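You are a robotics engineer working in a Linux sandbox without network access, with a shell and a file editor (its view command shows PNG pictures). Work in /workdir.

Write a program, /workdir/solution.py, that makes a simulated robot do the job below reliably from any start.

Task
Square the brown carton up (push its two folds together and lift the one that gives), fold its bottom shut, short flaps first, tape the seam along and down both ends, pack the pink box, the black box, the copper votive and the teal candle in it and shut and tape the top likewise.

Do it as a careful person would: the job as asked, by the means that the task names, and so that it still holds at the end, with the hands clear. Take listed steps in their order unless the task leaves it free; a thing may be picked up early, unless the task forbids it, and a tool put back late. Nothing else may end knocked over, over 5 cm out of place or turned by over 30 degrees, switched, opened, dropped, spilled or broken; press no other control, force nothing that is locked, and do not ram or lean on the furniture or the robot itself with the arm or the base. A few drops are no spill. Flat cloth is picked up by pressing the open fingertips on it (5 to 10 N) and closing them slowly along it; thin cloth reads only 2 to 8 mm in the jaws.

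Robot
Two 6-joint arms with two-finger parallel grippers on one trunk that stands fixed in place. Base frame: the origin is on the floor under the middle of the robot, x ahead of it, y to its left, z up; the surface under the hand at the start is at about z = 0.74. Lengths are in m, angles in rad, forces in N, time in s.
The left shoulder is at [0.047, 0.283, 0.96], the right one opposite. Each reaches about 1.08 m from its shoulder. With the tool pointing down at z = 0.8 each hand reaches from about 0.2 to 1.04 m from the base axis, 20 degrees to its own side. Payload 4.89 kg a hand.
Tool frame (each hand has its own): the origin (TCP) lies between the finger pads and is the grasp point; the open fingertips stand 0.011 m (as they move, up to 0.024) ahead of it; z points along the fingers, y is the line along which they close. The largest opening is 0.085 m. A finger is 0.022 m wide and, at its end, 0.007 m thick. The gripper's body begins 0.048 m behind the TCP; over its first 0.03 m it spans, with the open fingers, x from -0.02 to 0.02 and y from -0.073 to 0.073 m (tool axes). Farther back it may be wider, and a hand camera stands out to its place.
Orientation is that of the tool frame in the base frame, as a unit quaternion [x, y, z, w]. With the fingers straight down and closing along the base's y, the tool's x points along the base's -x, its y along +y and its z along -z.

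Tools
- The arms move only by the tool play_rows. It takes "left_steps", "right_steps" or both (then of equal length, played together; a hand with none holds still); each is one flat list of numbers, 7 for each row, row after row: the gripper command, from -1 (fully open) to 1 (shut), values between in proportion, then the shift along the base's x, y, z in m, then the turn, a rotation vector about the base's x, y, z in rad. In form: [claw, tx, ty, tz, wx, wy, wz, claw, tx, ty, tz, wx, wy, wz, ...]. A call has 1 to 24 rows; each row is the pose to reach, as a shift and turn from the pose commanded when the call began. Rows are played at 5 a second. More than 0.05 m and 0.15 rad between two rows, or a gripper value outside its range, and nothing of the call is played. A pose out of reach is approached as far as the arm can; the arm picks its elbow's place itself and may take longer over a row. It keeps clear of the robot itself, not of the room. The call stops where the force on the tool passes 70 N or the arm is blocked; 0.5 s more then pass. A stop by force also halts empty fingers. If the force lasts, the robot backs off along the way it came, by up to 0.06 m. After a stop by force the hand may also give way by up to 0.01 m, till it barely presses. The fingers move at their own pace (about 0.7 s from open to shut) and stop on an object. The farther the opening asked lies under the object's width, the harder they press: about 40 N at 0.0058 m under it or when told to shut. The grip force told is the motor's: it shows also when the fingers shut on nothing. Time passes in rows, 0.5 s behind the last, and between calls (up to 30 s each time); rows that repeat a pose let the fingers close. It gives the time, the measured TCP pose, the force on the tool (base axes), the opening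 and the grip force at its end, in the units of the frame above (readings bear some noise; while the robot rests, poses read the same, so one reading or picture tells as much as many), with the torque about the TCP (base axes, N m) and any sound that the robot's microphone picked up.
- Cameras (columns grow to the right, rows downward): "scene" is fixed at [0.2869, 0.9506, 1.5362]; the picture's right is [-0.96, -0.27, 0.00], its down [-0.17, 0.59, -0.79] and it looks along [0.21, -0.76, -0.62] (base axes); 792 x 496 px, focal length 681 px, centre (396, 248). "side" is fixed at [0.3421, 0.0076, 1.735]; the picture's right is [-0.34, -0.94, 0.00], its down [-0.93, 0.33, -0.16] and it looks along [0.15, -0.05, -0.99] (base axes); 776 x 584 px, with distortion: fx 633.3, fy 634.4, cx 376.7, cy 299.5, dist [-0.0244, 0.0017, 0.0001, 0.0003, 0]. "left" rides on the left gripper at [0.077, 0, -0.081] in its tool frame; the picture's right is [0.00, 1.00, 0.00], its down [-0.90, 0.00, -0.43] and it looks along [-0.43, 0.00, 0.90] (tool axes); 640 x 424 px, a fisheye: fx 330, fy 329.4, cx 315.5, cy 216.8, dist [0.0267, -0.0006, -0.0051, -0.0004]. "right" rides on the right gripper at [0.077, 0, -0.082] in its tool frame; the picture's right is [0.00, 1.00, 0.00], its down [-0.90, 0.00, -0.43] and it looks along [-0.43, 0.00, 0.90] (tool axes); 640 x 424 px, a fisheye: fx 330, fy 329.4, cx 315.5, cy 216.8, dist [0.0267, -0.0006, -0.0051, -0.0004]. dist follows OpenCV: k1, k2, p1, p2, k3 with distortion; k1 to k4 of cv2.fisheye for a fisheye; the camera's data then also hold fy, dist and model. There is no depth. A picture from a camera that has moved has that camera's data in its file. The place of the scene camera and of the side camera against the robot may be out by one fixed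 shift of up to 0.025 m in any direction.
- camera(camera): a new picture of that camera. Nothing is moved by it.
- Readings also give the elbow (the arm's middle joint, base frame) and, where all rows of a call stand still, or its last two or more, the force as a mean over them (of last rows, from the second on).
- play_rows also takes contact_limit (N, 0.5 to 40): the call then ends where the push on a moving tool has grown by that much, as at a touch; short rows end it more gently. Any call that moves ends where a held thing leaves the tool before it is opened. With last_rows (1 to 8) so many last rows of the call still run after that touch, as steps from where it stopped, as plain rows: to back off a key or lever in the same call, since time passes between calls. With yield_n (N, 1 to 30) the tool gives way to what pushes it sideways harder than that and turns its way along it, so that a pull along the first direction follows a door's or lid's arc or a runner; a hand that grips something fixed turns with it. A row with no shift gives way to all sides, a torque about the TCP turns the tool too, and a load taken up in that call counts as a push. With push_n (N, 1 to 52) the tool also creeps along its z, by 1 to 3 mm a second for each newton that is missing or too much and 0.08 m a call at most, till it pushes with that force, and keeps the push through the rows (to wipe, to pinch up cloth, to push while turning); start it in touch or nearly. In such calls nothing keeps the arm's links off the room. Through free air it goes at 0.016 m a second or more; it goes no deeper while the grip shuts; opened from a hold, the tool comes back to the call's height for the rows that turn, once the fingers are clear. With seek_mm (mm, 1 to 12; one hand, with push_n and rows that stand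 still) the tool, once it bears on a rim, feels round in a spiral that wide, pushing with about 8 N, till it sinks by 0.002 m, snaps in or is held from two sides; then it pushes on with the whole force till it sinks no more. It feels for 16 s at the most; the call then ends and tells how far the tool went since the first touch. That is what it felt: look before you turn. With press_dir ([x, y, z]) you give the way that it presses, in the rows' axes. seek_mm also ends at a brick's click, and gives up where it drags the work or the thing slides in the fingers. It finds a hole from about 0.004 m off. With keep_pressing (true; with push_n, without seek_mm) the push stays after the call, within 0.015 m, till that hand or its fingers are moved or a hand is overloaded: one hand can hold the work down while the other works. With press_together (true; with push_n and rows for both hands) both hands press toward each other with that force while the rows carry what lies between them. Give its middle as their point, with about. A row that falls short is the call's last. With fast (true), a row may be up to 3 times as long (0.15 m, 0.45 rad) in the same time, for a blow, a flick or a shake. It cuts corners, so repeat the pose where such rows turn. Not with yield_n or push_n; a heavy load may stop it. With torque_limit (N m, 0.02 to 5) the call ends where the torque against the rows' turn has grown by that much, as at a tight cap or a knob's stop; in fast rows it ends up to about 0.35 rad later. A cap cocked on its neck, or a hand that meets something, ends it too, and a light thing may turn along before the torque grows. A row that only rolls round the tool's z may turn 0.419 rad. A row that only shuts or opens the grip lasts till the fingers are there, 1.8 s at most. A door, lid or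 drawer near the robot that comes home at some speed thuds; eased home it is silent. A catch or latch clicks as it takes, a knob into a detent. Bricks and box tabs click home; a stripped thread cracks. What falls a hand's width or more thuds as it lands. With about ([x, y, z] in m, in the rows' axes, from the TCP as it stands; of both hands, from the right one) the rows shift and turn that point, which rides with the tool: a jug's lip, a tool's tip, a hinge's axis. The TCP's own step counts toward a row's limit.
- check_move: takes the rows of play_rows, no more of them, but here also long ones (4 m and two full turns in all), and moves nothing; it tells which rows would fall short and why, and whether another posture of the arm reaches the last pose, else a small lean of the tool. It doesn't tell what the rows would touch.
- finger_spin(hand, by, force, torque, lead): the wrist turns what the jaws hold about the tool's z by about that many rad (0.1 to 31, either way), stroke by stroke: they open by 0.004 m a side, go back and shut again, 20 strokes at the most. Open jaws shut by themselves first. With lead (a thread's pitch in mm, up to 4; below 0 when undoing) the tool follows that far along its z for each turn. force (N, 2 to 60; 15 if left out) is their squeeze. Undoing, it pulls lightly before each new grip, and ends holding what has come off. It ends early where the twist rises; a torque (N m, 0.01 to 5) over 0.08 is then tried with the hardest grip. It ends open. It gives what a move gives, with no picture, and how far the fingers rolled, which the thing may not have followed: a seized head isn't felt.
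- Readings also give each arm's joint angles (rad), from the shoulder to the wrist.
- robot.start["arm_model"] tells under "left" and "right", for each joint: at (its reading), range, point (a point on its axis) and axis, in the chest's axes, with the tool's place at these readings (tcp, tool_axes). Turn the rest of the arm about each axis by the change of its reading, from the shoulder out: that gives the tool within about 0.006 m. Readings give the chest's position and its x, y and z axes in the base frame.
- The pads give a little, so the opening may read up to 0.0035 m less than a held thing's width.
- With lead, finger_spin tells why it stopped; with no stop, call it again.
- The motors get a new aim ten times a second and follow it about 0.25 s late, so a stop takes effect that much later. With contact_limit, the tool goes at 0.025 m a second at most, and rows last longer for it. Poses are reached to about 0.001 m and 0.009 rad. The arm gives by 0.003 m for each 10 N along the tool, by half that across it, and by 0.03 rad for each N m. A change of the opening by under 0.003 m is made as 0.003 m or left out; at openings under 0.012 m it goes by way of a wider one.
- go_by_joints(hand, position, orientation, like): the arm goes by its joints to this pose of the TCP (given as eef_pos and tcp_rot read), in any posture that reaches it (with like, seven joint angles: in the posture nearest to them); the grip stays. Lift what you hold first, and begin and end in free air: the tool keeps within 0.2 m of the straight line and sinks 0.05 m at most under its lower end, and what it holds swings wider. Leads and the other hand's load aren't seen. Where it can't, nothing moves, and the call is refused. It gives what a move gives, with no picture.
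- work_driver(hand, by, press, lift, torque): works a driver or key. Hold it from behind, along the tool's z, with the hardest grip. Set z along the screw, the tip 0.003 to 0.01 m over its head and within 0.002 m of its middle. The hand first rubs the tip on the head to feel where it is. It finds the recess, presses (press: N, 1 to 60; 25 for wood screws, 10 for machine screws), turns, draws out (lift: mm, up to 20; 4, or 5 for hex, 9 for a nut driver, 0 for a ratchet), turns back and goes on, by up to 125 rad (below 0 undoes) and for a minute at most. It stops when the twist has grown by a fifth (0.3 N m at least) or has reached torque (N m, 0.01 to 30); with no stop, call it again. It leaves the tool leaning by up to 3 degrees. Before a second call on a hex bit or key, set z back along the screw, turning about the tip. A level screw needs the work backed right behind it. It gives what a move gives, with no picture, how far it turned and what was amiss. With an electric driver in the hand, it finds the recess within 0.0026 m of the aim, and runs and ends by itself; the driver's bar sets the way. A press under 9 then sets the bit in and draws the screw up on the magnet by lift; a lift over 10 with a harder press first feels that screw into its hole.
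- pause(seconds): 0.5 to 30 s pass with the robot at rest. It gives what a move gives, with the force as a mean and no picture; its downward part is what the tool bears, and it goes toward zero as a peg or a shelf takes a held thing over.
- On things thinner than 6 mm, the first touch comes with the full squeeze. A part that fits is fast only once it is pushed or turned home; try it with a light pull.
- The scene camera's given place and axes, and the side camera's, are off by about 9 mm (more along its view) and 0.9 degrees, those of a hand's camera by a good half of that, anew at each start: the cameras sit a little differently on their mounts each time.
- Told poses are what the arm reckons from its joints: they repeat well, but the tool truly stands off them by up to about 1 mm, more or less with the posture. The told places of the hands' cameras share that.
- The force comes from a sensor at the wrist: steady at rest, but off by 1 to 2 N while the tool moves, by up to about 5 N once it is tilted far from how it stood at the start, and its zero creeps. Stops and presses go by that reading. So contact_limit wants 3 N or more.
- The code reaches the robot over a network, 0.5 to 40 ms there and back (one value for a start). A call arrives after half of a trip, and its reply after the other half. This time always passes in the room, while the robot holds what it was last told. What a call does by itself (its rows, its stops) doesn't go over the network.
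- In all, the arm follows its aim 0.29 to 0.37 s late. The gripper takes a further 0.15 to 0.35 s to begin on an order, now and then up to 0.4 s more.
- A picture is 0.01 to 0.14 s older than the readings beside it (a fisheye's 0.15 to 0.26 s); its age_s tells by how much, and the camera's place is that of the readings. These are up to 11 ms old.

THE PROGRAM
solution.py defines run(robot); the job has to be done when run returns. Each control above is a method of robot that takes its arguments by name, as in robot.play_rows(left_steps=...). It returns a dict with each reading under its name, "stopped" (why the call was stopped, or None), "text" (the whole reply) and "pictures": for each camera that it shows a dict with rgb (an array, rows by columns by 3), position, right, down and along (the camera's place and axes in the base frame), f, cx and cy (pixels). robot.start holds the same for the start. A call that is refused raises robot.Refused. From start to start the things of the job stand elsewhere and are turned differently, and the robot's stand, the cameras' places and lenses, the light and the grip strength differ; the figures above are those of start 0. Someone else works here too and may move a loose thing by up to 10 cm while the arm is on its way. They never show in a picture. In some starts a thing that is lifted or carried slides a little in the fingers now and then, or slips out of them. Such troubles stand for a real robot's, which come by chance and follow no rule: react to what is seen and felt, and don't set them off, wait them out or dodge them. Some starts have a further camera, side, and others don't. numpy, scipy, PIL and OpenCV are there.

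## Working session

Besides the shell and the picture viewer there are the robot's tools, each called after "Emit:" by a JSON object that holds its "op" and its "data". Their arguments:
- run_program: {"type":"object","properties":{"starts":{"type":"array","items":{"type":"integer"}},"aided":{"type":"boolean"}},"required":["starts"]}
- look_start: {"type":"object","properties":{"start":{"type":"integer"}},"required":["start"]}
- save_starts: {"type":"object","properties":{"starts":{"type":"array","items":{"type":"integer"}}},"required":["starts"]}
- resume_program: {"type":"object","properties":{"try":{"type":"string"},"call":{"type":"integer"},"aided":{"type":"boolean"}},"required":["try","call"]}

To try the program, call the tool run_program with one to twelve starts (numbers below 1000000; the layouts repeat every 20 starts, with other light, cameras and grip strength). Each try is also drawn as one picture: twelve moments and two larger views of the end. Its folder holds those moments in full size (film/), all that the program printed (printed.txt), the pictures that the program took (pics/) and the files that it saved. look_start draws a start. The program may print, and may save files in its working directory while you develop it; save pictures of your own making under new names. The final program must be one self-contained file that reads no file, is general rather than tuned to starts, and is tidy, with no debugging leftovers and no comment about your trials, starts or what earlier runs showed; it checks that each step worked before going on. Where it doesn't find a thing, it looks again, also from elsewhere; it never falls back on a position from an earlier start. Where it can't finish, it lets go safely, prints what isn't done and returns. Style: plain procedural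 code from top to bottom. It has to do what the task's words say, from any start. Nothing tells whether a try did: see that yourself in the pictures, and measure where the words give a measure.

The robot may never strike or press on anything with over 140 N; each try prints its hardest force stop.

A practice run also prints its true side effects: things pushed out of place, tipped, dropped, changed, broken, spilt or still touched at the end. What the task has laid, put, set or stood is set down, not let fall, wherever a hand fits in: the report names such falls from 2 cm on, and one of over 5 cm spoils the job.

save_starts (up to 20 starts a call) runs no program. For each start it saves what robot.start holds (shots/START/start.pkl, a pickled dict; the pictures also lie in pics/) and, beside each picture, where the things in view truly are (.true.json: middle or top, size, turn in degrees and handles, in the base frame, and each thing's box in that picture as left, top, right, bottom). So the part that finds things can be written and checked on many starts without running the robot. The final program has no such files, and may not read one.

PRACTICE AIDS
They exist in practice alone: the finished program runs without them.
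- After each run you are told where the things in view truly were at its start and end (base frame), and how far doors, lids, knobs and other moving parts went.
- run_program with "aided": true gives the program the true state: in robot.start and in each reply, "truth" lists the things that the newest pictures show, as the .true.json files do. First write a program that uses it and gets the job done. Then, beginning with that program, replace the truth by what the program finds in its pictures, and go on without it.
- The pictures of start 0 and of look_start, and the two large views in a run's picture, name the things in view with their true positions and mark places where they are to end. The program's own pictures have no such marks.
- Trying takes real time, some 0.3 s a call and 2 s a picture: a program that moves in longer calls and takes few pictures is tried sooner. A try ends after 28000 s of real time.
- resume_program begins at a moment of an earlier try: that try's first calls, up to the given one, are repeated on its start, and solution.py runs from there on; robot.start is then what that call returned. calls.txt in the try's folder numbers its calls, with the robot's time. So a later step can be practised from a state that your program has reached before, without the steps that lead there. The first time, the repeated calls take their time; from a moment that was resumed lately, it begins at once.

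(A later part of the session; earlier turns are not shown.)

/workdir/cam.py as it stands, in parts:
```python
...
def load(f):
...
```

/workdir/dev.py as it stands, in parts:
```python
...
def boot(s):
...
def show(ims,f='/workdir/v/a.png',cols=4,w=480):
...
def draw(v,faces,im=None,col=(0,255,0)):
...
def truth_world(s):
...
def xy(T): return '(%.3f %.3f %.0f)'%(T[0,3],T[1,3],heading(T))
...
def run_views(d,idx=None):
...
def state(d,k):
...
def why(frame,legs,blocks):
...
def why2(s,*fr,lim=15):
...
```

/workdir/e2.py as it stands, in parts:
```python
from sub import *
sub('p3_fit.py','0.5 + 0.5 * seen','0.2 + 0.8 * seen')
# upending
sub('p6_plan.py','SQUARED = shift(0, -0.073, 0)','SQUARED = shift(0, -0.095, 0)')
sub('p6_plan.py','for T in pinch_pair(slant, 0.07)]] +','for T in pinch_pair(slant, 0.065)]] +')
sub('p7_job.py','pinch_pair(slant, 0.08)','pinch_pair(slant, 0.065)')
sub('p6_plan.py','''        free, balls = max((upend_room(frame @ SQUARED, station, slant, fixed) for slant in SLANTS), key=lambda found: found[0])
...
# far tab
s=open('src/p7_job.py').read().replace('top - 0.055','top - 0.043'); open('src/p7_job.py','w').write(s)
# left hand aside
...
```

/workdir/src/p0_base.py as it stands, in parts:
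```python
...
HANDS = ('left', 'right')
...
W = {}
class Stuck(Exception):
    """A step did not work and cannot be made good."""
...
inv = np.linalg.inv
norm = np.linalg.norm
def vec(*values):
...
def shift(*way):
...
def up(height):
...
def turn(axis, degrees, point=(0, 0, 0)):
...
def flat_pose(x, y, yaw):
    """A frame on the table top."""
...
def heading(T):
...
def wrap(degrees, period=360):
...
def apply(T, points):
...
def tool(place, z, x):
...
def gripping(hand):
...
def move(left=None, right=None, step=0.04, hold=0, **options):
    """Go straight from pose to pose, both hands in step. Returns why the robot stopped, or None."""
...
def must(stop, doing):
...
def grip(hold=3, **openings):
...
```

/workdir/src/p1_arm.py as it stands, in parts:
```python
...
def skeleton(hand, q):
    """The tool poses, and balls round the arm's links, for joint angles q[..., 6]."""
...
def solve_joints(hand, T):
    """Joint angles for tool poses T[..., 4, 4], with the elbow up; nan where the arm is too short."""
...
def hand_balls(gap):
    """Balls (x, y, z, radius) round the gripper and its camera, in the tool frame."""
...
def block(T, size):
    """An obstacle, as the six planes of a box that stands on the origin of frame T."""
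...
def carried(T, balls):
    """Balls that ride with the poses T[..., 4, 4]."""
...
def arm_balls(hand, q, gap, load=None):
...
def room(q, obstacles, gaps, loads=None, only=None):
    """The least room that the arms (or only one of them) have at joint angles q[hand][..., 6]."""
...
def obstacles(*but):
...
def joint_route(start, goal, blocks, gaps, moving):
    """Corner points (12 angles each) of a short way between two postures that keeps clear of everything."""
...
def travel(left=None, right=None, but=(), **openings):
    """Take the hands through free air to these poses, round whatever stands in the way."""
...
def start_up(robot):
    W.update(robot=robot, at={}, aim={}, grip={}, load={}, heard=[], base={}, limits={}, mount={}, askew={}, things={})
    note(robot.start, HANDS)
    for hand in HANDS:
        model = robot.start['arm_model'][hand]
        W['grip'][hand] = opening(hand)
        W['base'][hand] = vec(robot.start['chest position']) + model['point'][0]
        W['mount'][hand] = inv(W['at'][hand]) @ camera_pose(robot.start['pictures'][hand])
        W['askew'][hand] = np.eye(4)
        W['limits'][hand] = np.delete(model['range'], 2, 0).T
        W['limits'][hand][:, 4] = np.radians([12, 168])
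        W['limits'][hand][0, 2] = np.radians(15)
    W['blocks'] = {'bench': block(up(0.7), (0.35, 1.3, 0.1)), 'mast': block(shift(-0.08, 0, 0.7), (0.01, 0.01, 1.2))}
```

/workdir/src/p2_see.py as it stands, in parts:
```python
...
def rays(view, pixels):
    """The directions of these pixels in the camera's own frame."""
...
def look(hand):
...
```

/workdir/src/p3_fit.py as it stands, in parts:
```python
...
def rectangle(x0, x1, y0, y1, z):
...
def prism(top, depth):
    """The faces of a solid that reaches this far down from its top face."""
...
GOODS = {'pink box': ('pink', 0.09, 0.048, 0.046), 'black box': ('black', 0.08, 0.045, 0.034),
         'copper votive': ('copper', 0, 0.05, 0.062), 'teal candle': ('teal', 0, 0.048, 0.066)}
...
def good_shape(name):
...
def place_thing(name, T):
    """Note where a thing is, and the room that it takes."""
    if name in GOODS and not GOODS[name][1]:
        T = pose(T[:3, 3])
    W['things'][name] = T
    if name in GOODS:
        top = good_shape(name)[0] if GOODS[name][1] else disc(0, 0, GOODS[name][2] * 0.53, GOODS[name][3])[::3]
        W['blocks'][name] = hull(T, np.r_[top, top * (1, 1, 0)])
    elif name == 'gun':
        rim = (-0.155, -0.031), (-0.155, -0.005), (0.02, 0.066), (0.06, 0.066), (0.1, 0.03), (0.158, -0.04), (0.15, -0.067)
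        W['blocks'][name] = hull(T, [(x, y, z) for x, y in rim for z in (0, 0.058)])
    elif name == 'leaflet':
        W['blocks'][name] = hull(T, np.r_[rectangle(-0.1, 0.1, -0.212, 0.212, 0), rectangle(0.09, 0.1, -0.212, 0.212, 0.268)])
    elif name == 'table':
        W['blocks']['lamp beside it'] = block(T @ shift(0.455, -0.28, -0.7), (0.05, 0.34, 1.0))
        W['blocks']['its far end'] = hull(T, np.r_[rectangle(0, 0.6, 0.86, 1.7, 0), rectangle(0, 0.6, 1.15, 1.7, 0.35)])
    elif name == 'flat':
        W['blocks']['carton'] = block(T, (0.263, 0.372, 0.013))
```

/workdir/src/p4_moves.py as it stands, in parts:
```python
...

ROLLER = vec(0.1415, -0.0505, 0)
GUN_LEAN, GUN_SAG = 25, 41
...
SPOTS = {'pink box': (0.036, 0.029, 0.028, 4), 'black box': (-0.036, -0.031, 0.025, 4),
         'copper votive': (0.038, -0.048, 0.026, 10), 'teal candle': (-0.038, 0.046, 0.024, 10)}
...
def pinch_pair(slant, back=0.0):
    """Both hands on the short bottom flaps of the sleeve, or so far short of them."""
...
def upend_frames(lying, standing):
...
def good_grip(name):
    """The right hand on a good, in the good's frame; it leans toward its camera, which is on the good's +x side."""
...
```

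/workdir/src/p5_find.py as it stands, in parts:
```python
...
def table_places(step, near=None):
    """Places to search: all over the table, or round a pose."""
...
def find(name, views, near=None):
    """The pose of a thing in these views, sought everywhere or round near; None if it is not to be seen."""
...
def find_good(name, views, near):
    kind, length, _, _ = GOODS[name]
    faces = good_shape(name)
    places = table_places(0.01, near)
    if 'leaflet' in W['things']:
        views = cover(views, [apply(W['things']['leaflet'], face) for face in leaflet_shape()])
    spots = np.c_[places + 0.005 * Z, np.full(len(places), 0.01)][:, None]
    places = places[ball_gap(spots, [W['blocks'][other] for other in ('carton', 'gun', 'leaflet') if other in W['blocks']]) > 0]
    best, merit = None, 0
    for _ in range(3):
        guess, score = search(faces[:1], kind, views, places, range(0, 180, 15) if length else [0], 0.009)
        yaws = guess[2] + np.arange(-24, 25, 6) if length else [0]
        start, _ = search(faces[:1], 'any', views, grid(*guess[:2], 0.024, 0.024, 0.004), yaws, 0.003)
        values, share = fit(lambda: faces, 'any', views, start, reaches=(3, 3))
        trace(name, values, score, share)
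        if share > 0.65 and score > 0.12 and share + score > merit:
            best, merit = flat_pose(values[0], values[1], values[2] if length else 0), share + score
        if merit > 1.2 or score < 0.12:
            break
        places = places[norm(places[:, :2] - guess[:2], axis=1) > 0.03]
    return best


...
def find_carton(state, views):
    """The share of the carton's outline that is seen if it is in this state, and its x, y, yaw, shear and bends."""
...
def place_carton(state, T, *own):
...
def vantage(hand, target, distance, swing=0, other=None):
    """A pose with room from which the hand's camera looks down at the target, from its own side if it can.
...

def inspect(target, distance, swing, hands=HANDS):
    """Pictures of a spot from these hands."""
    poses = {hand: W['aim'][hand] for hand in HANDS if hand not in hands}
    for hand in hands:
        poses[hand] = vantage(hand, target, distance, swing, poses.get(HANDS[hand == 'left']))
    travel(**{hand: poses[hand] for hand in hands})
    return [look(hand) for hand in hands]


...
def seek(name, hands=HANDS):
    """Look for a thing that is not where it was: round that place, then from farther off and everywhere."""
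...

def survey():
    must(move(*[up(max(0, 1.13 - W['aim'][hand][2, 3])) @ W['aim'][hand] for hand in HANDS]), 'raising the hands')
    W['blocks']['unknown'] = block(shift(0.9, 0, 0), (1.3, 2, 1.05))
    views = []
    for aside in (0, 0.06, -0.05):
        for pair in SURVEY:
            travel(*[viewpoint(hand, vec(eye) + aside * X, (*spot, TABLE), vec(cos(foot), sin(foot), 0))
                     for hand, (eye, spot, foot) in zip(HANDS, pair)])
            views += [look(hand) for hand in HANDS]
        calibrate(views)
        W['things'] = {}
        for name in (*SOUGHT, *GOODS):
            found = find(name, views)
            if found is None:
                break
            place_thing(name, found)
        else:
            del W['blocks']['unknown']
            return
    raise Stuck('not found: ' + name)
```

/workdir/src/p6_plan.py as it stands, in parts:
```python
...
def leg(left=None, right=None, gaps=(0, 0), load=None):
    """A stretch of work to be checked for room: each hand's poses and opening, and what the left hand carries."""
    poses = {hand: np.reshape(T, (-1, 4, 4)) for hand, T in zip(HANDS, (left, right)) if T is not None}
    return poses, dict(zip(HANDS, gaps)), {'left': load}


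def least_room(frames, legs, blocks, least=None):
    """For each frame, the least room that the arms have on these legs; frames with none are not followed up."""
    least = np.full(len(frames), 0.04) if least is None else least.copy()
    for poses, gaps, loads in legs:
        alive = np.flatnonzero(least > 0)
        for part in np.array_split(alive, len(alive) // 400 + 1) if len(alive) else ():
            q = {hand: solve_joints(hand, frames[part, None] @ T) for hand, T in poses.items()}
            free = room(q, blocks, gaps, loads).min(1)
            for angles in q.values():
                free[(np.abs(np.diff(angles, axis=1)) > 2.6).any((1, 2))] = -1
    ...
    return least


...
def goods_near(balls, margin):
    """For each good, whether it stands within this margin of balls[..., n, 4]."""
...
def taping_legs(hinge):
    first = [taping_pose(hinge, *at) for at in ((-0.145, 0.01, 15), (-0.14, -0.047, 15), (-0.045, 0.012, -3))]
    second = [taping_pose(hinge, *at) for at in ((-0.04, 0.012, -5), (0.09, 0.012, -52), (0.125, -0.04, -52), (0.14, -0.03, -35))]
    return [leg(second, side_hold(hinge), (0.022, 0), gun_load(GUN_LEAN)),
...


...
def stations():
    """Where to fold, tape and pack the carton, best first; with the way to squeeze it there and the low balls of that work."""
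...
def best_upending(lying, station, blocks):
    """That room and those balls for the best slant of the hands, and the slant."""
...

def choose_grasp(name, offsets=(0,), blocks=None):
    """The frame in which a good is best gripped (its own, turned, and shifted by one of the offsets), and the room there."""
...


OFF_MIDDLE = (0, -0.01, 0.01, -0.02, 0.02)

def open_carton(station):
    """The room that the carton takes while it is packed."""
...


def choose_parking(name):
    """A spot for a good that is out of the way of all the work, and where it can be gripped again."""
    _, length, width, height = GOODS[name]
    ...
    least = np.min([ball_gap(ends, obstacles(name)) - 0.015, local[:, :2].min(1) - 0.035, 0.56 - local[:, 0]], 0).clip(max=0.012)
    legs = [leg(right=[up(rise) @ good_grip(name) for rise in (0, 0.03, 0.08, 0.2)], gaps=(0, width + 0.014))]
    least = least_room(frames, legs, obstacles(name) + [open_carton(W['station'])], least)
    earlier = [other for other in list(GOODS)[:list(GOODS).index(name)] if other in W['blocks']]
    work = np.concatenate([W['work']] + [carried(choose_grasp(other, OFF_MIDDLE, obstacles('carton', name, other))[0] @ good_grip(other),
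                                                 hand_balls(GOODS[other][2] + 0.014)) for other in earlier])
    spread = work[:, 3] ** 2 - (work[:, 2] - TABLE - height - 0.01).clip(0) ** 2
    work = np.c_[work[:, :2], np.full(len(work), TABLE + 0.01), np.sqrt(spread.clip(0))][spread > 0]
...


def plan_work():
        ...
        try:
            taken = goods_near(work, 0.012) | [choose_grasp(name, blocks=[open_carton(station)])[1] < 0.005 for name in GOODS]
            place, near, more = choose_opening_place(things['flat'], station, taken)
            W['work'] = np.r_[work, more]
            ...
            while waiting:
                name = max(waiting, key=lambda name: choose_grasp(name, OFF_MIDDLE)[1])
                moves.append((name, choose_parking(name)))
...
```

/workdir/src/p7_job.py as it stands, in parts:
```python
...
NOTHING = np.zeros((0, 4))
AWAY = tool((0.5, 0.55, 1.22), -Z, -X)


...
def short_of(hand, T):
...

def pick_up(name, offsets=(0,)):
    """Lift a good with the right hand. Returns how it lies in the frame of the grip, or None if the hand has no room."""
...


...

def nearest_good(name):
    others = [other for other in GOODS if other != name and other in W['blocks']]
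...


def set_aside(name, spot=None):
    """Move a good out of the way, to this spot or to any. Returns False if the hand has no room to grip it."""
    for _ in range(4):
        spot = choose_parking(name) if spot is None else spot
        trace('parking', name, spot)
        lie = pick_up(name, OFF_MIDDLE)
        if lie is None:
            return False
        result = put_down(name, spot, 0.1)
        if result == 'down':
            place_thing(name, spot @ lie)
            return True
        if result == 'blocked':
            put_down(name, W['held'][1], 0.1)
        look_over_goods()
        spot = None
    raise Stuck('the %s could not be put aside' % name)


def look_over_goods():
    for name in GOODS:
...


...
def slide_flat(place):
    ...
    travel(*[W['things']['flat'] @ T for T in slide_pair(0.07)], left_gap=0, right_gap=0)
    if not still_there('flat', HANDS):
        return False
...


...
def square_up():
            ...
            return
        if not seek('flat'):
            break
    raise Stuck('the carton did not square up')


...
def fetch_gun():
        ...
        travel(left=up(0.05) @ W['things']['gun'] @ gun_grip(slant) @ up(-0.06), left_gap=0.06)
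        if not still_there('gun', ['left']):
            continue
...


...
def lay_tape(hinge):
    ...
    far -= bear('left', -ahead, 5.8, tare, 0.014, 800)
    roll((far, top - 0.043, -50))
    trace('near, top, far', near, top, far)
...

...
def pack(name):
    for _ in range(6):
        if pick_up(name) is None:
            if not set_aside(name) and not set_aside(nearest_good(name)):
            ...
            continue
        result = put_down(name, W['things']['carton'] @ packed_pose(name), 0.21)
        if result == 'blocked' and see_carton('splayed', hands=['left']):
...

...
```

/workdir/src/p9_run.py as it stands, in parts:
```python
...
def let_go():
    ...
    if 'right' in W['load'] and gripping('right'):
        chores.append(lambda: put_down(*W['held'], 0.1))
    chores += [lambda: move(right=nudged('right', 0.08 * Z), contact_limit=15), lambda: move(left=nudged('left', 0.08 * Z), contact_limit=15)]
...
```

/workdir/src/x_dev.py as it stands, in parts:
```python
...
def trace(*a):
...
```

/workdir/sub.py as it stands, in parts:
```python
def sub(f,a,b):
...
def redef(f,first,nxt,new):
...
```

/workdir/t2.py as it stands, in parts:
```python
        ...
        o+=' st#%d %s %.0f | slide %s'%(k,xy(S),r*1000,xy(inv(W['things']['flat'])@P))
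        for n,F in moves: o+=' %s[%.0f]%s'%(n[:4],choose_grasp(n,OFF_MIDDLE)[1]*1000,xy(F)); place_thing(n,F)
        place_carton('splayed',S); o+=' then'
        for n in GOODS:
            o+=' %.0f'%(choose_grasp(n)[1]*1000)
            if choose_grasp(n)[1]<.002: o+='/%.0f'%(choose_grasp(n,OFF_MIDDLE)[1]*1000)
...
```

View /workdir/v/a.png

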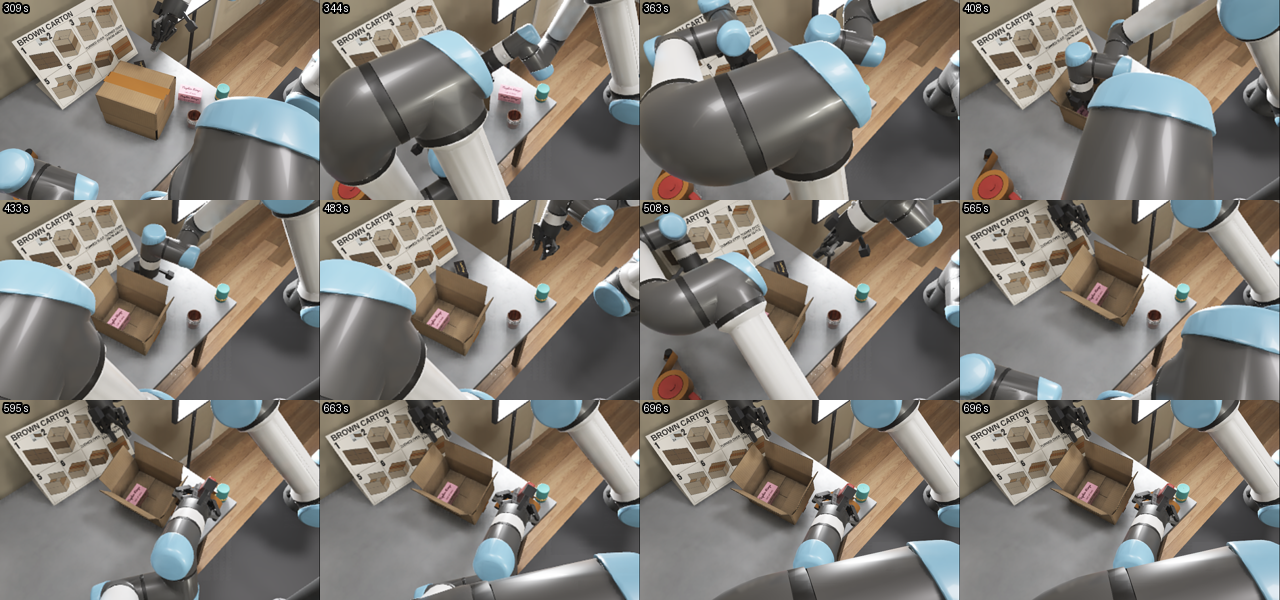

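```bash
cd /workdir && ./lg 041_start103 7 | cut -c1-190 | head -n 24; cat > t6.py <<'E'
exec(open('dev.py').read())
boot(3); state('041_start103',7)
bl=[n for n in W['blocks'] if n!='pink box']
F,fr=choose_grasp('pink box',OFF_MIDDLE); print(xy(F),fr,xy(W['things']['table']),xy(W['things']['leaflet']))
why(F,[leg(right=[up(h)@good_grip('pink box')],gaps=(0,.062)) for h in (0,.012,.03,.08)],bl)
q=solve_joints('right',up(.012)@F@good_grip('pink box')); print(np.degrees(q)); b=arm_balls('right',q,.062); print(np.c_[apply(inv(W['things']['table']),b[:23,:3]),b[:23,3]][6:].round(3))
V=run_views('041_start103',range(8))
ims=[]
for i in (1,3,7):
    v=V[i]; T=W['things']['table'] if 'table' in W['things'] else pickle.load(open('runs/041_start103/state.pkl','rb'))[7]['things']['table']
    ims.append(draw(v,[apply(T@shift(0.455,-0.28,0),f) for f in prism(rectangle(-.025,.025,-.17,.17,.3),.3)],v['raw'].copy()))
f=sorted(glob.glob('runs/041_start103/pics/*scene.png'))[0]; ims.append(cv2.resize(cv2.imread(f)[:,:,::-1],(640,424)))
show(ims,cols=2,w=640)
E
python3 t6.py
```

```text
 442.6 ===== 7 pack the goods
 442.6 grasp pink box (0.734 -0.265 0.740 | -21.1) -0.005
 442.6 parking pink box (0.765 -0.080 0.740 | -60.0)
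 442.6 grasp pink box (0.753 -0.272 0.740 | -21.1) 0.002
 449.8 l[500,550,1221] F0,0,0 o0 r[755,-272,870] F0,0,0 o62
449.8 pic 32 right [0.527,0.06,0.792] 8.0 90 bbf=90 btf=-20 fbf=90 lbf=89 rbf=89 rtf=-20
 449.8 pink box [ 0.733 -0.265 158.677] 0.73 0.974
 451.0 r[752,-273,834] F1,0,0 o62
 453.7 r[754,-273,789] F0,0,0 o62 the right forearm leant on something,up to 35 N | @ 2 (right hand): the arm was blocked (forearm on something outside)
 455.2 the right forearm leant on something,up to 6 N | 
 456.5 r[753,-273,899] F0,0,0 o62 the right forearm leant on something,up to 5 N | 
 456.5 grasp pink box (0.752 -0.272 0.740 | -21.3) 0.002
 457.8 r[753,-273,869] F0,0,1 o62 
457.8 pic 33 right
 457.8 pink box [ 0.733 -0.265 158.632] 0.721 0.974
 458.9 r[753,-274,835] F1,0,1 o62 
 461.8 r[756,-273,790] F0,0,0 o62 the right forearm leant on something,up to 42 N | hardest press of base,trunk or arm so far: 34 N | @ 2 (right hand): the arm was blocked (forearm on someth
 463.2 the right forearm leant on something,up to 11 N | hardest press of base,trunk or arm so far: 34 N | 
 464.5 r[753,-274,898] F1,0,0 o62 the right forearm leant on something,up to 11 N | hardest press of base,trunk or arm so far: 34 N | 
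 464.5 grasp pink box (0.752 -0.273 0.740 | -21.4) 0.001
 465.8 r[753,-274,868] F1,0,1 o62 hardest press of base,trunk or arm so far: 34 N | 
465.8 pic 34 right
 465.8 pink box [ 0.733 -0.265 158.268] 0.726 0.974
 466.9 r[754,-273,835] F0,0,1 o62 hardest press of base,trunk or arm so far: 34 N | 
(0.753 -0.272 -21) 0.001819922249137209 (0.328 -0.019 -45) (0.978 -0.112 -39)
   leg 0 r:leaflet=2 r:lamp be=2 r:black b=22
   leg 1 r:lamp be=2 r:leaflet=2 r:black b=22
   leg 2 r:leaflet=2 r:lamp be=4 r:black b=26
   leg 3 r:leaflet=10 r:lamp be=21
[   0.5687   43.5969   82.0772  121.9559   88.5244 -158.3835]
[[ 0.2   -0.167  0.528  0.104]
 [ 0.249 -0.215  0.528  0.062]
 [ 0.292 -0.257  0.528  0.06 ]
 [ 0.326 -0.227  0.495  0.044]
 [ 0.357 -0.194  0.462  0.044]
 [ 0.389 -0.162  0.43   0.044]
 [ 0.421 -0.129  0.397  0.044]
 [ 0.453 -0.097  0.364  0.044]
 [ 0.485 -0.064  0.332  0.044]
 [ 0.517 -0.032  0.299  0.044]
 [ 0.536 -0.051  0.299  0.046]
 [ 0.479  0.005  0.299  0.046]
 [ 0.412  0.043  0.3    0.046]
 [ 0.454  0.086  0.296  0.046]
 [ 0.497  0.129  0.313  0.046]
 [ 0.494  0.127  0.263  0.043]
 [ 0.491  0.126  0.213  0.043]]
```

View /workdir/v/a.png

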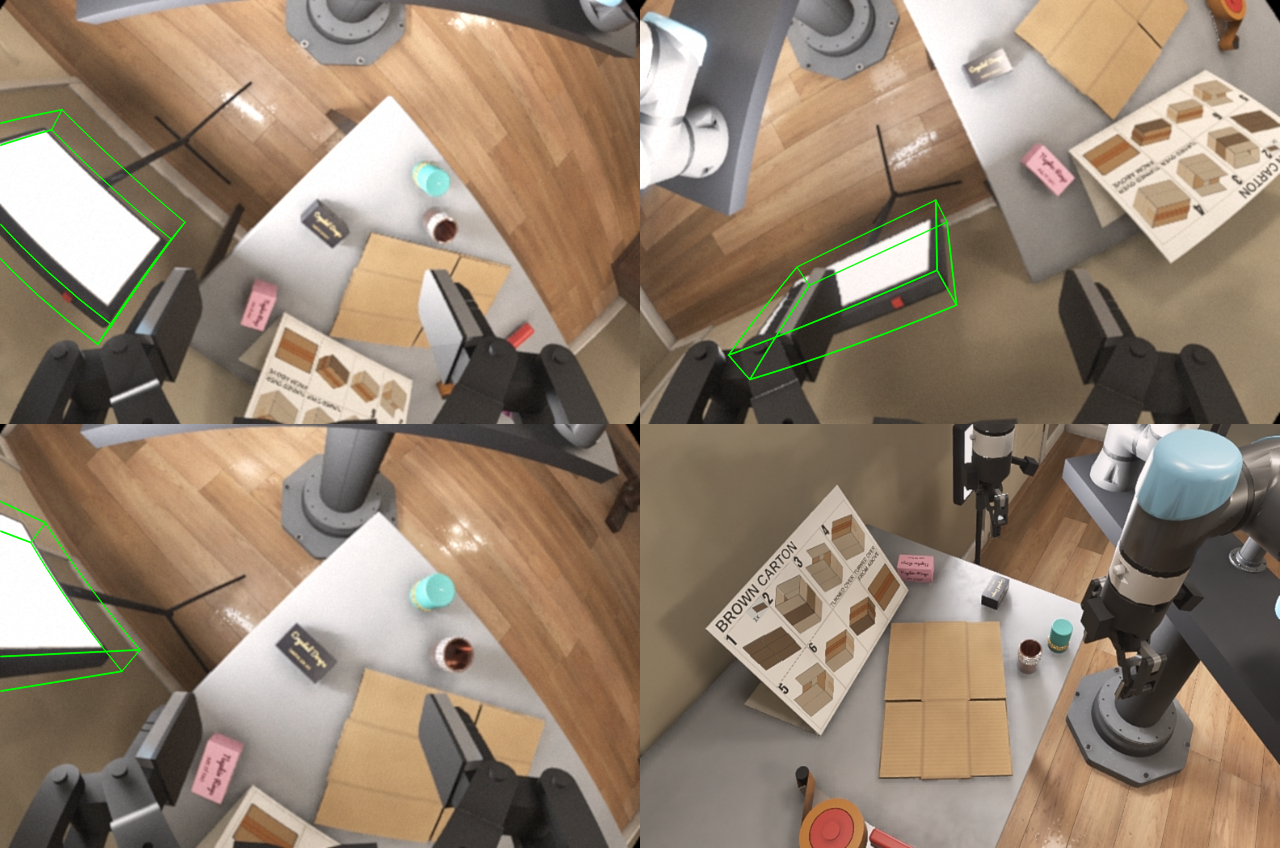

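```bash
cd /workdir && cat > t6.py <<'E'
exec(open('dev.py').read())
boot(3); state('041_start103',7)
T=W['things']['table']; W['blocks']['lamp beside it'] = block(T @ shift(0.455, -0.28, -0.7), (0.07, 0.37, 1.018))
W['blocks']['wall']=block(T@shift(0.7,0.3,-0.7),(0.16,2,2))
bl=[n for n in W['blocks'] if n!='pink box']
for spin in (0,180):
  for tilt in (-30,-20,-10,0,10,20,30):
    for off in (-.015,.015):
      F=W['things']['pink box']@turn(Z,spin)@shift(off,0,0.008)@turn(Y,tilt,(0,0,0.018))
      print(spin,tilt,off,end=''); why(F,[leg(right=[up(h)@good_grip('pink box') for h in (0,.03)],gaps=(0,.062))],bl)
boot(4); state('041_start104',2)
L=W['things']['carton']; fr,_,sl=best_upending(L,W['station'],obstacles('carton')); print(fr,sl)
g=[upend_frames(L,W['station'])[0]@T for T in pinch_pair(sl,.065)]
start=np.concatenate([solve_joints(h,W['aim'][h]) for h in HANDS]); goal=np.concatenate([solve_joints(h,T) for h,T in zip(HANDS,g)])
print(np.degrees(start).round(),np.degrees(goal).round())
c=joint_route(start,goal,obstacles(),dict.fromkeys(HANDS,.05),np.ones(12,bool)); print(np.degrees(c).round())
for cc in (c,np.linspace(start,goal,4)):
  q=np.concatenate([np.linspace(a,b,7) for a,b in zip(cc,cc[1:])]); print((room({'left':q[:,:6],'right':q[:,6:]},obstacles(),dict.fromkeys(HANDS,.05))*1000).round())
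E
python3 t6.py; grep -m1 -n "near the robot's body" runs/041_start104/log.txt | cut -c1-300
```

```text
0 -30 -0.015   leg 0 r:wall=-58 r:leaflet=-11 r:lamp be=-8
0 -30 0.015   leg 0 r:wall=-32 r:lamp be=-5 r:leaflet=8
0 -20 -0.015   leg 0 r:wall=-14 r:lamp be=-1 r:leaflet=6
0 -20 0.015   leg 0 r:lamp be=-4 r:copper =9 r:wall=11
0 -10 -0.015   leg 0 r:lamp be=-12 r:leaflet=8 r:black b=21
0 -10 0.015   leg 0 r:lamp be=-23 r:copper =7 r:black b=23
0 0 -0.015   leg 0 r:lamp be=-28 r:leaflet=10 r:copper =15
0 0 0.015   leg 0 r:lamp be=-39 r:copper =2 r:leaflet=25
0 10 -0.015   leg 0 r:lamp be=-42 r:copper =10 r:leaflet=13
0 10 0.015   leg 0 r:lamp be=-46 r:copper =-3 r:leaflet=27
0 20 -0.015   leg 0 r:lamp be=-49 r:copper =7 r:teal ca=11
0 20 0.015   leg 0 r:lamp be=-38 r:copper =-6 r:teal ca=11
0 30 -0.015   leg 0 r:lamp be=-34 r:teal ca=-11 r:copper =1
0 30 0.015   leg 0 r:lamp be=-11 r:teal ca=-11 r:copper =-6
180 -30 -0.015   leg 0 r:lamp be=-32 r:copper =-6 r:teal ca=21
180 -30 0.015   leg 0 r:lamp be=-47 r:copper =6 r:leaflet=16
180 -20 -0.015   leg 0 r:lamp be=-51 r:copper =-3 r:leaflet=27
180 -20 0.015   leg 0 r:lamp be=-40 r:copper =10 r:leaflet=13
180 -10 -0.015   leg 0 r:lamp be=-42 r:copper =1 r:leaflet=19
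180 -10 0.015   leg 0 r:lamp be=-31 r:leaflet=10 r:copper =12
180 0 -0.015   leg 0 r:lamp be=-26 r:copper =6 r:leaflet=12
180 0 0.015   leg 0 r:lamp be=-15 r:leaflet=3 r:black b=21
180 10 -0.015   leg 0 r:lamp be=-8 r:leaflet=5 r:copper =9
180 10 0.015   leg 0 r:leaflet=-4 r:wall=-1 r:lamp be=0
180 20 -0.015   leg 0 r:wall=-21 r:lamp be=-2 r:leaflet=-1
180 20 0.015   leg 0 r:wall=-46 r:leaflet=-10 r:lamp be=-8
180 30 -0.015   leg 0 r:wall=-64 r:leaflet=-11 r:lamp be=-2
180 30 0.015   leg 0 r:wall=-90 r:leaflet=-34 r:lamp be=-6
0.01225634918610399 45
[ 33. -15. 106.  95.  88. -27.  26. -21. 110.  93.  87. -34.] [ 64.  12. 154. 191. 128.  52.  67.   9. 152. 179. 132.  63.]
[[ 33. -15. 106.  95.  88. -27.  26. -21. 110.  93.  87. -34.]
 [ 62. -13. 112. 145. 113.  -6.  41. -56. 104. 122. 106.  -5.]
 [ 61. -11. 155. 180. 113.  63.  68. -18. 149. 192. 109.  46.]
 [ 64.  12. 154. 191. 128.  52.  67.   9. 152. 179. 132.  63.]]
[72. 72. 72. 72. 72. 72. 72. 72. 72. 72. 72. 72. 57. 25. 25. 26. 23. 16. 12.  8.  5.]
[ 72.  72.  72.  72.  57.  38.  22.  22.   9.  -1.  -9. -13. -16. -27. -27. -29. -31. -23. -14.  -4.   5.]
54:  76.4    . l[263, -34, 1139] F[0.8, 2.3, 3.1] o30 r[224, -140, 1404] F[2.8, -0.5, 4.0] o30 stops so far: 1 | stopped in row 16 (right hand): the arm was blocked (arm near the robot's body); the commanded pose is now the measured one
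```

```bash
cd /workdir && cat > t6.py <<'E'
exec(open('dev.py').read())
boot(4); state('041_start104',2); print(np.degrees(W['limits']['right']).round(), W['base'])
L=W['things']['carton']; fr,_,sl=best_upending(L,W['station'],obstacles('carton'))
g=[upend_frames(L,W['station'])[0]@T for T in pinch_pair(sl,.065)]
start=np.concatenate([solve_joints(h,W['aim'][h]) for h in HANDS]); goal=np.concatenate([solve_joints(h,T) for h,T in zip(HANDS,g)])
c=joint_route(start,goal,obstacles(),dict.fromkeys(HANDS,.05),np.ones(12,bool))
q=np.concatenate([np.linspace(a,b,80) for a,b in zip(c,c[1:])])[:,6:]
T,b=skeleton('right',q); d=norm(T[:,:3,3]-(.224,-.14,1.404),axis=1); i=d.argmin(); print(d[i],np.degrees(q[i]).round()); print(b[i][[0,3,6,8,11,15,16,17,18,19,20,22]].round(3))
print(pickle.load(open('runs/041_start104/views.pkl','rb'))[-2]['reply']['right_joint angles'])
for run,i,px in (('041_start103',3,[(240,235),(320,208)]),):
    v=run_views(run,[i])[0]; Tb=pickle.load(open('runs/%s/state.pkl'%run,'rb'))[2]['things']['table']; C=v['told']@W['askew'][v['hand']]
    for z in (0,.08):
        r=rays(v,vec(px))@C[:3,:3].T; p=C[:3,3]+r*((z-C[2,3])/r[:,2:]); print(z,apply(inv(Tb),p).round(3))
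E
python3 t6.py; grep -n -i "mast\|body" *.py | grep -v "^solution\|^t6" | cut -c1-160 | head
```

```text
[[-170.  -95.   15.  -66.   12. -175.]
 [ 170.  112.  164.  273.  168.  175.]] {'left': array([0.06  , 0.42  , 0.9601]), 'right': array([ 0.06  , -0.42  ,  0.9601])}
0.0025200851701054293 [ 48. -46. 117. 141. 107.   9.]
[[-0.043 -0.328  0.96 ]
 [-0.144 -0.441  1.109]
 [-0.246 -0.554  1.257]
 [-0.15  -0.64   1.257]
 [-0.042 -0.523  1.312]
 [ 0.099 -0.366  1.386]
 [ 0.119 -0.384  1.386]
 [ 0.06  -0.33   1.386]
 [ 0.    -0.286  1.367]
 [ 0.014 -0.271  1.423]
 [ 0.011 -0.266  1.486]
 [ 0.092 -0.217  1.454]]
[-0.579, -1.658, 0.0, 2.15, 1.3, 0.668, -0.094]
0 [[ 0.642 -0.483 -0.74 ]
 [ 0.684 -0.112 -0.74 ]]
0.08 [[ 0.621 -0.457 -0.66 ]
 [ 0.66  -0.108 -0.66 ]]
a_cm.py:3:def part(i): return 'sh' if i==0 else 'up' if i<6 else 'elb' if i<9 else 'fore' if i<16 else 'wr' if i<20 else 'hl' if i<23 else 'body' if i<26 else '
a_cm.py:27:    if 'body' in m[3] and own>.025 and bench>.005:
a_cm.py:28:        print('body',h,k,q[h].round(2),'elb',(b[h][7,:3]*1000).round(),'own %.0f'%(own*1000),'mast',[int(1000*ball_gap(x[None],[W['blocks']['mast']])
a_cm3.py:9:    if 'body' in m[3] and pair_gap(b[:5],b[18:])>.025 and ball_gap(b[7:],[W['blocks']['bench']])>.005: S.append(b[[0,6],:3]*(1,SIDE[h],1))
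dev.py:11:    if s>9: V=run_views('023_start%d'%s,range(8)); W['things']={}; W['askew']={h:np.eye(4) for h in HANDS}; W['blocks']={k:W['blocks'][k] for k in ('b
```

```bash
cd /workdir && cat > e3.py <<'E'
from sub import *
sub('p1_arm.py',"        W['limits'][hand][0, 2] = np.radians(15)\n","        W['limits'][hand][0, 1:3] = np.radians([-36, 15])\n")
sub('p3_fit.py',"block(T @ shift(0.455, -0.28, -0.7), (0.05, 0.34, 1.0))\n","block(T @ shift(0.455, -0.28, -0.7), (0.065, 0.365, 1.015))\n        W['blocks']['wall behind it'] = block(T @ shift(0.735, 0.3, -0.7), (0.2, 2, 2))\n")
# left hand away
sub('p7_job.py',"AWAY = tool((0.5, 0.55, 1.22), -Z, -X)\n","")
sub('p4_moves.py',"ROLLER = vec(","AWAY = tool((0.5, 0.55, 1.22), -Z, -X)\nROLLER = vec(")
sub('p6_plan.py','''    """A stretch of work to be checked for room: each hand's poses and opening, and what the left hand carries."""''','''    """A stretch of work to be checked for room: each hand's poses and opening, and what the left hand carries.

    A left hand with no poses waits at AWAY."""''')
sub('p6_plan.py',"free = room(q, blocks, gaps, loads).min(1)","free = room({'left': solve_joints('left', AWAY), **q}, blocks, gaps, loads).min(1)")
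redef('p6_plan.py','def choose_grasp','def open_carton','''def grasp_legs(name, hold):
    return [leg(right=[up(height) @ hold for height in (0, 0.03, 0.08, 0.2)], gaps=(0, GOODS[name][2] + 0.014))]


def choose_grasp(name, odd=False, but=()):
    """How a good is best gripped: its frame, turned, the hand's pose in that frame, and the room there.

    An odd grip, which will not do for packing, may be off the middle, shallow and tilted, and may brush other goods."""
    _, length, _, height = GOODS[name]
    frames = vec([W['things'][name] @ turn(Z, spin) for spin in range(0, 360, 180 if length else 15)])
    oddities = itertools.product((0, -0.01, 0.01, -0.02, 0.02) if length else [0], (0, SPOTS[name][2] - 0.014), (0, -10, 10, -20))
    options = []
    for offset, rise, tilt in oddities if odd else [(0, 0, 0)]:
        hold = shift(offset, 0, rise) @ turn(Y, tilt, (0, 0, height - SPOTS[name][2])) @ good_grip(name)
        free = least_room(frames, grasp_legs(name, hold), obstacles(name, *but)) + 0.007 * odd
        free = least_room(frames, grasp_legs(name, hold), obstacles(*GOODS, *but), free)
        twist = np.nan_to_num(np.abs(solve_joints('right', frames @ hold)[:, 5]), nan=9)
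        merit = np.minimum(free, 0.012) - 0.0005 * twist - 0.1 * abs(offset) - 0.15 * rise - 0.0001 * abs(tilt) - (free < 0.002)
        options += zip(merit, frames, [hold] * len(frames), free)
    return max(options, key=lambda option: option[0])[1:]


''')
sub('p6_plan.py','''def choose_parking(name):
    """A spot for a good that is out of the way of all the work, and where it can be gripped again."""''','''def choose_parking(name):
    """A spot for a good that is out of the way of all the work, and where it can be set down and gripped again."""''')
sub('p6_plan.py','''    legs = [leg(right=[up(rise) @ good_grip(name) for rise in (0, 0.03, 0.08, 0.2)], gaps=(0, width + 0.014))]
    least = least_room(frames, legs, obstacles(name) + [open_carton(W['station'])], least)
    earlier = [other for other in list(GOODS)[:list(GOODS).index(name)] if other in W['blocks']]
    work = np.concatenate([W['work']] + [carried(choose_grasp(other, OFF_MIDDLE, obstacles('carton', name, other))[0] @ good_grip(other),
                                                 hand_balls(GOODS[other][2] + 0.014)) for other in earlier])
''','''    least = least_room(frames, grasp_legs(name, good_grip(name)), obstacles(name) + [open_carton(W['station'])], least)
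    least = least_room(frames, grasp_legs(name, choose_grasp(name, True)[1]), obstacles(name), least)
    earlier = [other for other in list(GOODS)[:list(GOODS).index(name)] if other in W['blocks']]
    work = np.concatenate([W['work']] + [carried(np.matmul(*choose_grasp(other, True, ['carton', name])[:2]), hand_balls(GOODS[other][2] + 0.014))
                                         for other in earlier])
''')
sub('p6_plan.py','''            taken = goods_near(work, 0.012) | [choose_grasp(name, blocks=[open_carton(station)])[1] < 0.005 for name in GOODS]
''','''            W['blocks']['carton'] = open_carton(station)
            taken = goods_near(work, 0.012) | [choose_grasp(name, but=GOODS)[2] < 0.005 for name in GOODS]
            W['blocks']['carton'] = blocks['carton']
''')
sub('p6_plan.py',"choose_grasp(name, OFF_MIDDLE)[1])","choose_grasp(name, True)[2])")
redef('p7_job.py','def pick_up','def nearest_good','''def pick_up(name, odd=False):
    """Lift a good with the right hand. Returns False if the hand has no room for that."""
    width = GOODS[name][2]
    for _ in range(6):
        frame, hold, free = choose_grasp(name, odd)
        trace('grasp', name, frame, hold[:3, 3], free)
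        if free < 0.002:
            return False
        before = W['things'][name]
        travel(left=AWAY, right=up(0.09) @ frame @ hold, right_gap=width + 0.014)
        if not still_there(name):
            continue
        now = W['things'][name]
        frame = shift(now[:3, 3] - before[:3, 3]) @ turn(Z, wrap(heading(now) - heading(before), 180), before[:3, 3]) @ frame
        hand = frame @ hold
        move(right=up(0.055) @ hand, hold=1)
        if not move(right=hand, contact_limit=7) or short_of('right', hand) < 0.004:
            grip(right=width - 0.003)
            if gripping('right'):
                lower = good_shape(name)[0] * (1, 1, 0.2)
                W['load']['right'] = carried(inv(hold), np.c_[lower, np.full(len(lower), 0.012)])
                W['held'] = name, frame, hold
                if not move(right=up(0.12) @ hand, step=0.02, hold=1) and gripping('right'):
                    return True
                del W['load']['right']
        grip(right=width + 0.014)
        must(move(right=up(0.12) @ hand), 'leaving the ' + name)
    raise Stuck('the %s could not be picked up' % name)


def put_down(target=None, height=0.1):
    """Take the held good to that height over the target (or over where it stood) and set it down.

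    Returns 'down', 'lost', or 'blocked' if it is still held."""
    name, home, hold = W['held']
    hand = (home if target is None else target) @ hold
    try:
        travel(left=AWAY, right=up(height) @ hand, but=[name])
    except Stuck:
        if gripping('right'):
            raise
    if gripping('right'):
        stop = move(right=up(-0.008) @ hand, contact_limit=5)
        trace('set down', stop, W['at']['right'][2, 3] - hand[2, 3])
        if gripping('right') and short_of('right', hand) > 0.02:
            must(move(right=up(height) @ hand, step=0.02), 'lifting the ' + name)
            return 'blocked'
    there = gripping('right') or short_of('right', hand) < 0.02
    del W['load']['right']
    grip(right=GOODS[name][2] + 0.008)
    back = W['aim']['right'] @ up(-0.04)
    must(move(right=[back, up(max(0, hand[2, 3] + height - back[2, 3])) @ back], step=0.025, hold=2), 'leaving the ' + name)
    return 'down' if there else 'lost'


''')
redef('p7_job.py','def set_aside','def look_over_goods','''def set_aside(name, spot=None):
    """Move a good out of the way, to this spot or to any. Returns False if the hand has no room to grip it."""
    for _ in range(4):
        spot = choose_parking(name) if spot is None else spot
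        trace('parking', name, spot)
        if not pick_up(name, True):
            return False
        result = put_down(spot)
        if result == 'down':
            place_thing(name, spot)
            return True
        if result == 'blocked':
            put_down()
        look_over_goods()
        spot = None
    raise Stuck('the %s could not be put aside' % name)


''')
sub('p7_job.py',"if pick_up(name) is None:","if not pick_up(name):")
s=open('src/p7_job.py').read().replace("put_down(name, W['things']['carton']","put_down(W['things']['carton']").replace("still_there('flat', HANDS)","still_there('flat')").replace("still_there('gun', ['left'])","still_there('gun')").replace('top - 0.043','top - 0.075'); open('src/p7_job.py','w').write(s)
sub('p6_plan.py','''(0.125, -0.04, -52), (0.14, -0.03, -35))''','''(0.125, -0.063, -52), (0.125, -0.063, -35), (0.155, -0.05, -35))''')
sub('p9_run.py',"chores.append(lambda: put_down(*W['held'], 0.1))","chores.append(put_down)")
# seeing
redef('p5_find.py','def inspect','def survey','''def inspect(target, distance, swing, hands):
    """Two pictures of a spot: one from each hand, or from two places of one hand."""
    views = []
    for aside in (0, -55)[:3 - len(hands)]:
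        poses = {hand: W['aim'][hand] for hand in HANDS if hand not in hands}
        for hand in hands:
            poses[hand] = vantage(hand, target, distance, swing + aside, poses.get(HANDS[hand == 'left']))
        travel(**{hand: poses[hand] for hand in hands})
        views += [look(hand) for hand in hands]
    return views


def see_carton(*states, hands=HANDS):
    """Look at the carton, from elsewhere if need be; note where it is and return which of these states it is in."""
    middle = apply(W['things']['carton'], 0.1 * Z)
    for distance, swing, least in ((0.42, 0, 0.5), (0.5, 35, 0.46), (0.55, -30, 0.42)):
        views = inspect(middle, distance, swing, hands)
        share, values, state = max(((*find_carton(state, views), state) for state in states), key=lambda found: found[0])
        if share > least:
            place_carton(state, flat_pose(*values[:3]), *values[3:])
            return state
    return None


def hands_for(name):
    return ['right'] if name in GOODS else ['left'] if name == 'gun' else HANDS


def find_again(name):
    """Look for a thing that may not be where it was: round that place, then from farther off and everywhere."""
    last = W['things'][name]
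    for distance, swing, near in ((0.34, 0, last), (0.4, 60, last), (0.45, 30, None), (0.55, -30, None)):
        found = find(name, inspect(last[:3, 3], distance, swing, hands_for(name)), near)
        if found is not None:
            return place_thing(name, found)
    raise Stuck('the %s is not to be found' % ('carton' if name == 'flat' else name))


def same_place(a, b):
    return norm(a[:3, 3] - b[:3, 3]) < 0.01 and abs(wrap(heading(a) - heading(b), 180)) < 8


def still_there(name):
    """Take a last look from where the hands hover, and from elsewhere in doubt; note where the thing is."""
    last, hovering = W['things'][name], {hand: W['aim'][hand] for hand in hands_for(name)}
    found = find(name, [look(hand) for hand in hovering], last)
    if found is not None and same_place(found, last):
        place_thing(name, found)
        return True
    find_again(name)
    if same_place(W['things'][name], last):
        travel(**hovering)
    return same_place(W['things'][name], last)


''')
sub('p7_job.py','''        if not seek('flat'):
            break
''','''        find_again('flat')
''')
sub('p5_find.py','''    places = table_places(0.01, near)
''','''    places = table_places(0.01, near)
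    places = places[norm(places - W['base']['right'], axis=1) < 0.97]
''')
E
python3 e3.py; sed -i 's/choose_grasp(n,OFF_MIDDLE)\[1\]/choose_grasp(n,True)[2]/g; s/choose_grasp(n)\[1\]/choose_grasp(n)[2]/g' t2.py; grep -n "OFF_MIDDLE\|seek(" src/*; ./par t2.py | cut -c1-210
```

```text
0 st#0 (0.520 0.000 8) 23 | slide (0.000 0.000 0) copp[24](0.705 -0.170 0) then 22 25 28 40 5.8s
1 st#0 (0.520 0.040 8) 23 | slide (0.000 0.000 0) teal[47](0.435 -0.155 -150) pink[45](0.540 -0.155 -60) then 26 34 12 17 8.4s
2 st#0 (0.500 0.060 16) 23 | slide (0.000 0.000 -0) pink[15](0.390 -0.140 -150) blac[8](0.615 -0.110 -120) then 16 29 40 19 9.1s
3 no place to work at 8.0s
4 st#0 (0.420 -0.020 8) 14 | slide (0.000 0.000 -32) blac[35](0.570 -0.185 -90) then 16 22 32 16 6.1s
5 st#0 (0.500 0.020 8) 21 | slide (-0.000 -0.020 8) pink[31](0.660 -0.140 -90) copp[27](0.495 -0.170 -120) blac[7](0.765 -0.110 90) then 26 15 22 33 10.2s
6 st#0 (0.420 0.000 8) 17 | slide (-0.014 0.042 -0) pink[44](0.300 0.295 0) teal[30](0.600 -0.170 0) copp[24](0.465 -0.185 -120) blac[20](0.720 -0.110 60) then 26 13 14 23 12.4s
7 st#0 (0.500 0.060 16) 23 | slide (0.000 0.000 0) copp[26](0.360 -0.125 180) teal[23](0.615 -0.230 30) then 30 35 40 40 9.1s
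8 st#0 (0.420 -0.020 8) 22 | slide (-0.000 0.000 0) pink[17](0.435 -0.215 -90) then 12 35 13 39 4.8s
9 st#0 (0.440 -0.060 16) 16 | slide (-0.030 -0.026 -0) copp[47](0.555 0.160 0) teal[47](0.585 0.235 120) pink[35](0.450 -0.260 -120) blac[35](0.465 0.130 60) then 23 12 12 40 13.5s
10 st#1 (0.420 0.000 8) 6 | slide (0.001 -0.020 24) teal[41](0.600 -0.125 0) copp[24](0.690 -0.125 180) pink[14](0.765 -0.035 120) then 18 14 30 24 19.3s
11 st#0 (0.440 -0.020 0) 11 | slide (0.072 -0.053 8) teal[47](0.660 -0.020 0) pink[39](0.615 0.130 0) blac[35](0.570 0.235 90) then 14 32 15 17 12.3s
12 st#0 (0.500 0.020 8) 23 | slide (0.000 0.000 0) copp[25](0.690 -0.110 0) pink[21](0.840 -0.050 150) teal[47](0.735 0.115 150) then 14 15 17 22 12.7s
13 st#0 (0.460 -0.020 8) 23 | slide (0.042 -0.014 8) teal[47](0.675 -0.110 0) copp[26](0.300 -0.230 0) blac[25](0.465 -0.215 -90) pink[35](0.585 -0.230 30) then 40 24 13 14 15.1s
14 st#0 (0.540 0.040 8) 15 | slide (0.000 -0.000 -0) teal[30](0.390 -0.125 -150) blac[15](0.435 -0.200 0) then 31 18 17 31 7.8s
15 st#0 (0.440 -0.020 8) 23 | slide (0.061 -0.039 -0) pink[45](0.600 -0.185 -90) copp[29](0.300 -0.185 -90) then 17 5 17 28 9.1s
16 st#0 (0.400 0.000 8) 7 | slide (0.060 -0.002 -8) pink[21](0.315 -0.275 -30) then 24 32 11 40 4.6s
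17 st#0 (0.520 0.040 8) 23 | slide (0.000 0.000 -0) copp[37](0.375 -0.125 -150) pink[17](0.615 -0.170 0) then 31 35 29 27 8.8s
18 st#0 (0.480 0.000 8) 23 | slide (0.026 0.011 -0) pink[32](0.480 -0.200 -90) then 15 35 30 39 5.1s
19 st#0 (0.420 -0.020 8) 13 | slide (0.024 -0.014 16) pink[35](0.315 -0.215 -150) teal[30](0.600 -0.140 0) copp[24](0.435 -0.215 -120) blac[13](0.540 -0.230 30) then 21 33 12 19 13.7s
```

```bash
cd /workdir && cat > t9.py <<'E'
exec(open('dev.py').read())
why2(10,(0.42,0,8),lim=16); why2(16,(0.40,0,8),(.42,-.02,16),lim=16); why2(11,(.44,-.02,0),(.42,0,8),lim=16)
truth_world(3); S=stations(); print(len(S),[xy(s[0]) for s in S[:5]])
F,h,fr=choose_grasp('pink box',True); print(xy(F),h.round(3),fr); why(F,grasp_legs('pink box',h),[n for n in W['blocks'] if n!='pink box'])
W['station']=S[0][0]; W['work']=S[0][2]
try: print(xy(choose_parking('pink box')))
except Stuck as e: print(e)
E
python3 t9.py
```

```text
  (0.42, 0, 8) table 0.052 t45b be=7 | t45a be=6
  (0.4, 0, 8) table 0.083 tU2 l:leaflet=12 | t45a be=7 lown=10
  (0.42, -0.02, 16) table 0.094 tU2 l:leaflet=11 | tBt lj1=-9 | cU2 lown=11 | t45b be=10
  (0.44, -0.02, 0) table 0.076 tU1 lown=13 | t45a be=-18
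  (0.42, 0, 8) table 0.053 t45b be=5 | t45a be=9
1 ['(0.540 -0.020 16)']
(0.734 -0.265 158) [[ 0.961  0.     0.276 -0.016]
 [ 0.    -1.     0.     0.   ]
 [ 0.276  0.    -0.961  0.052]
 [ 0.     0.     0.     1.   ]] 0.005479540980159389
   leg 0 r:lamp be=5 r:leaflet=10 r:wall be=14
(0.720 -0.155 0)
```

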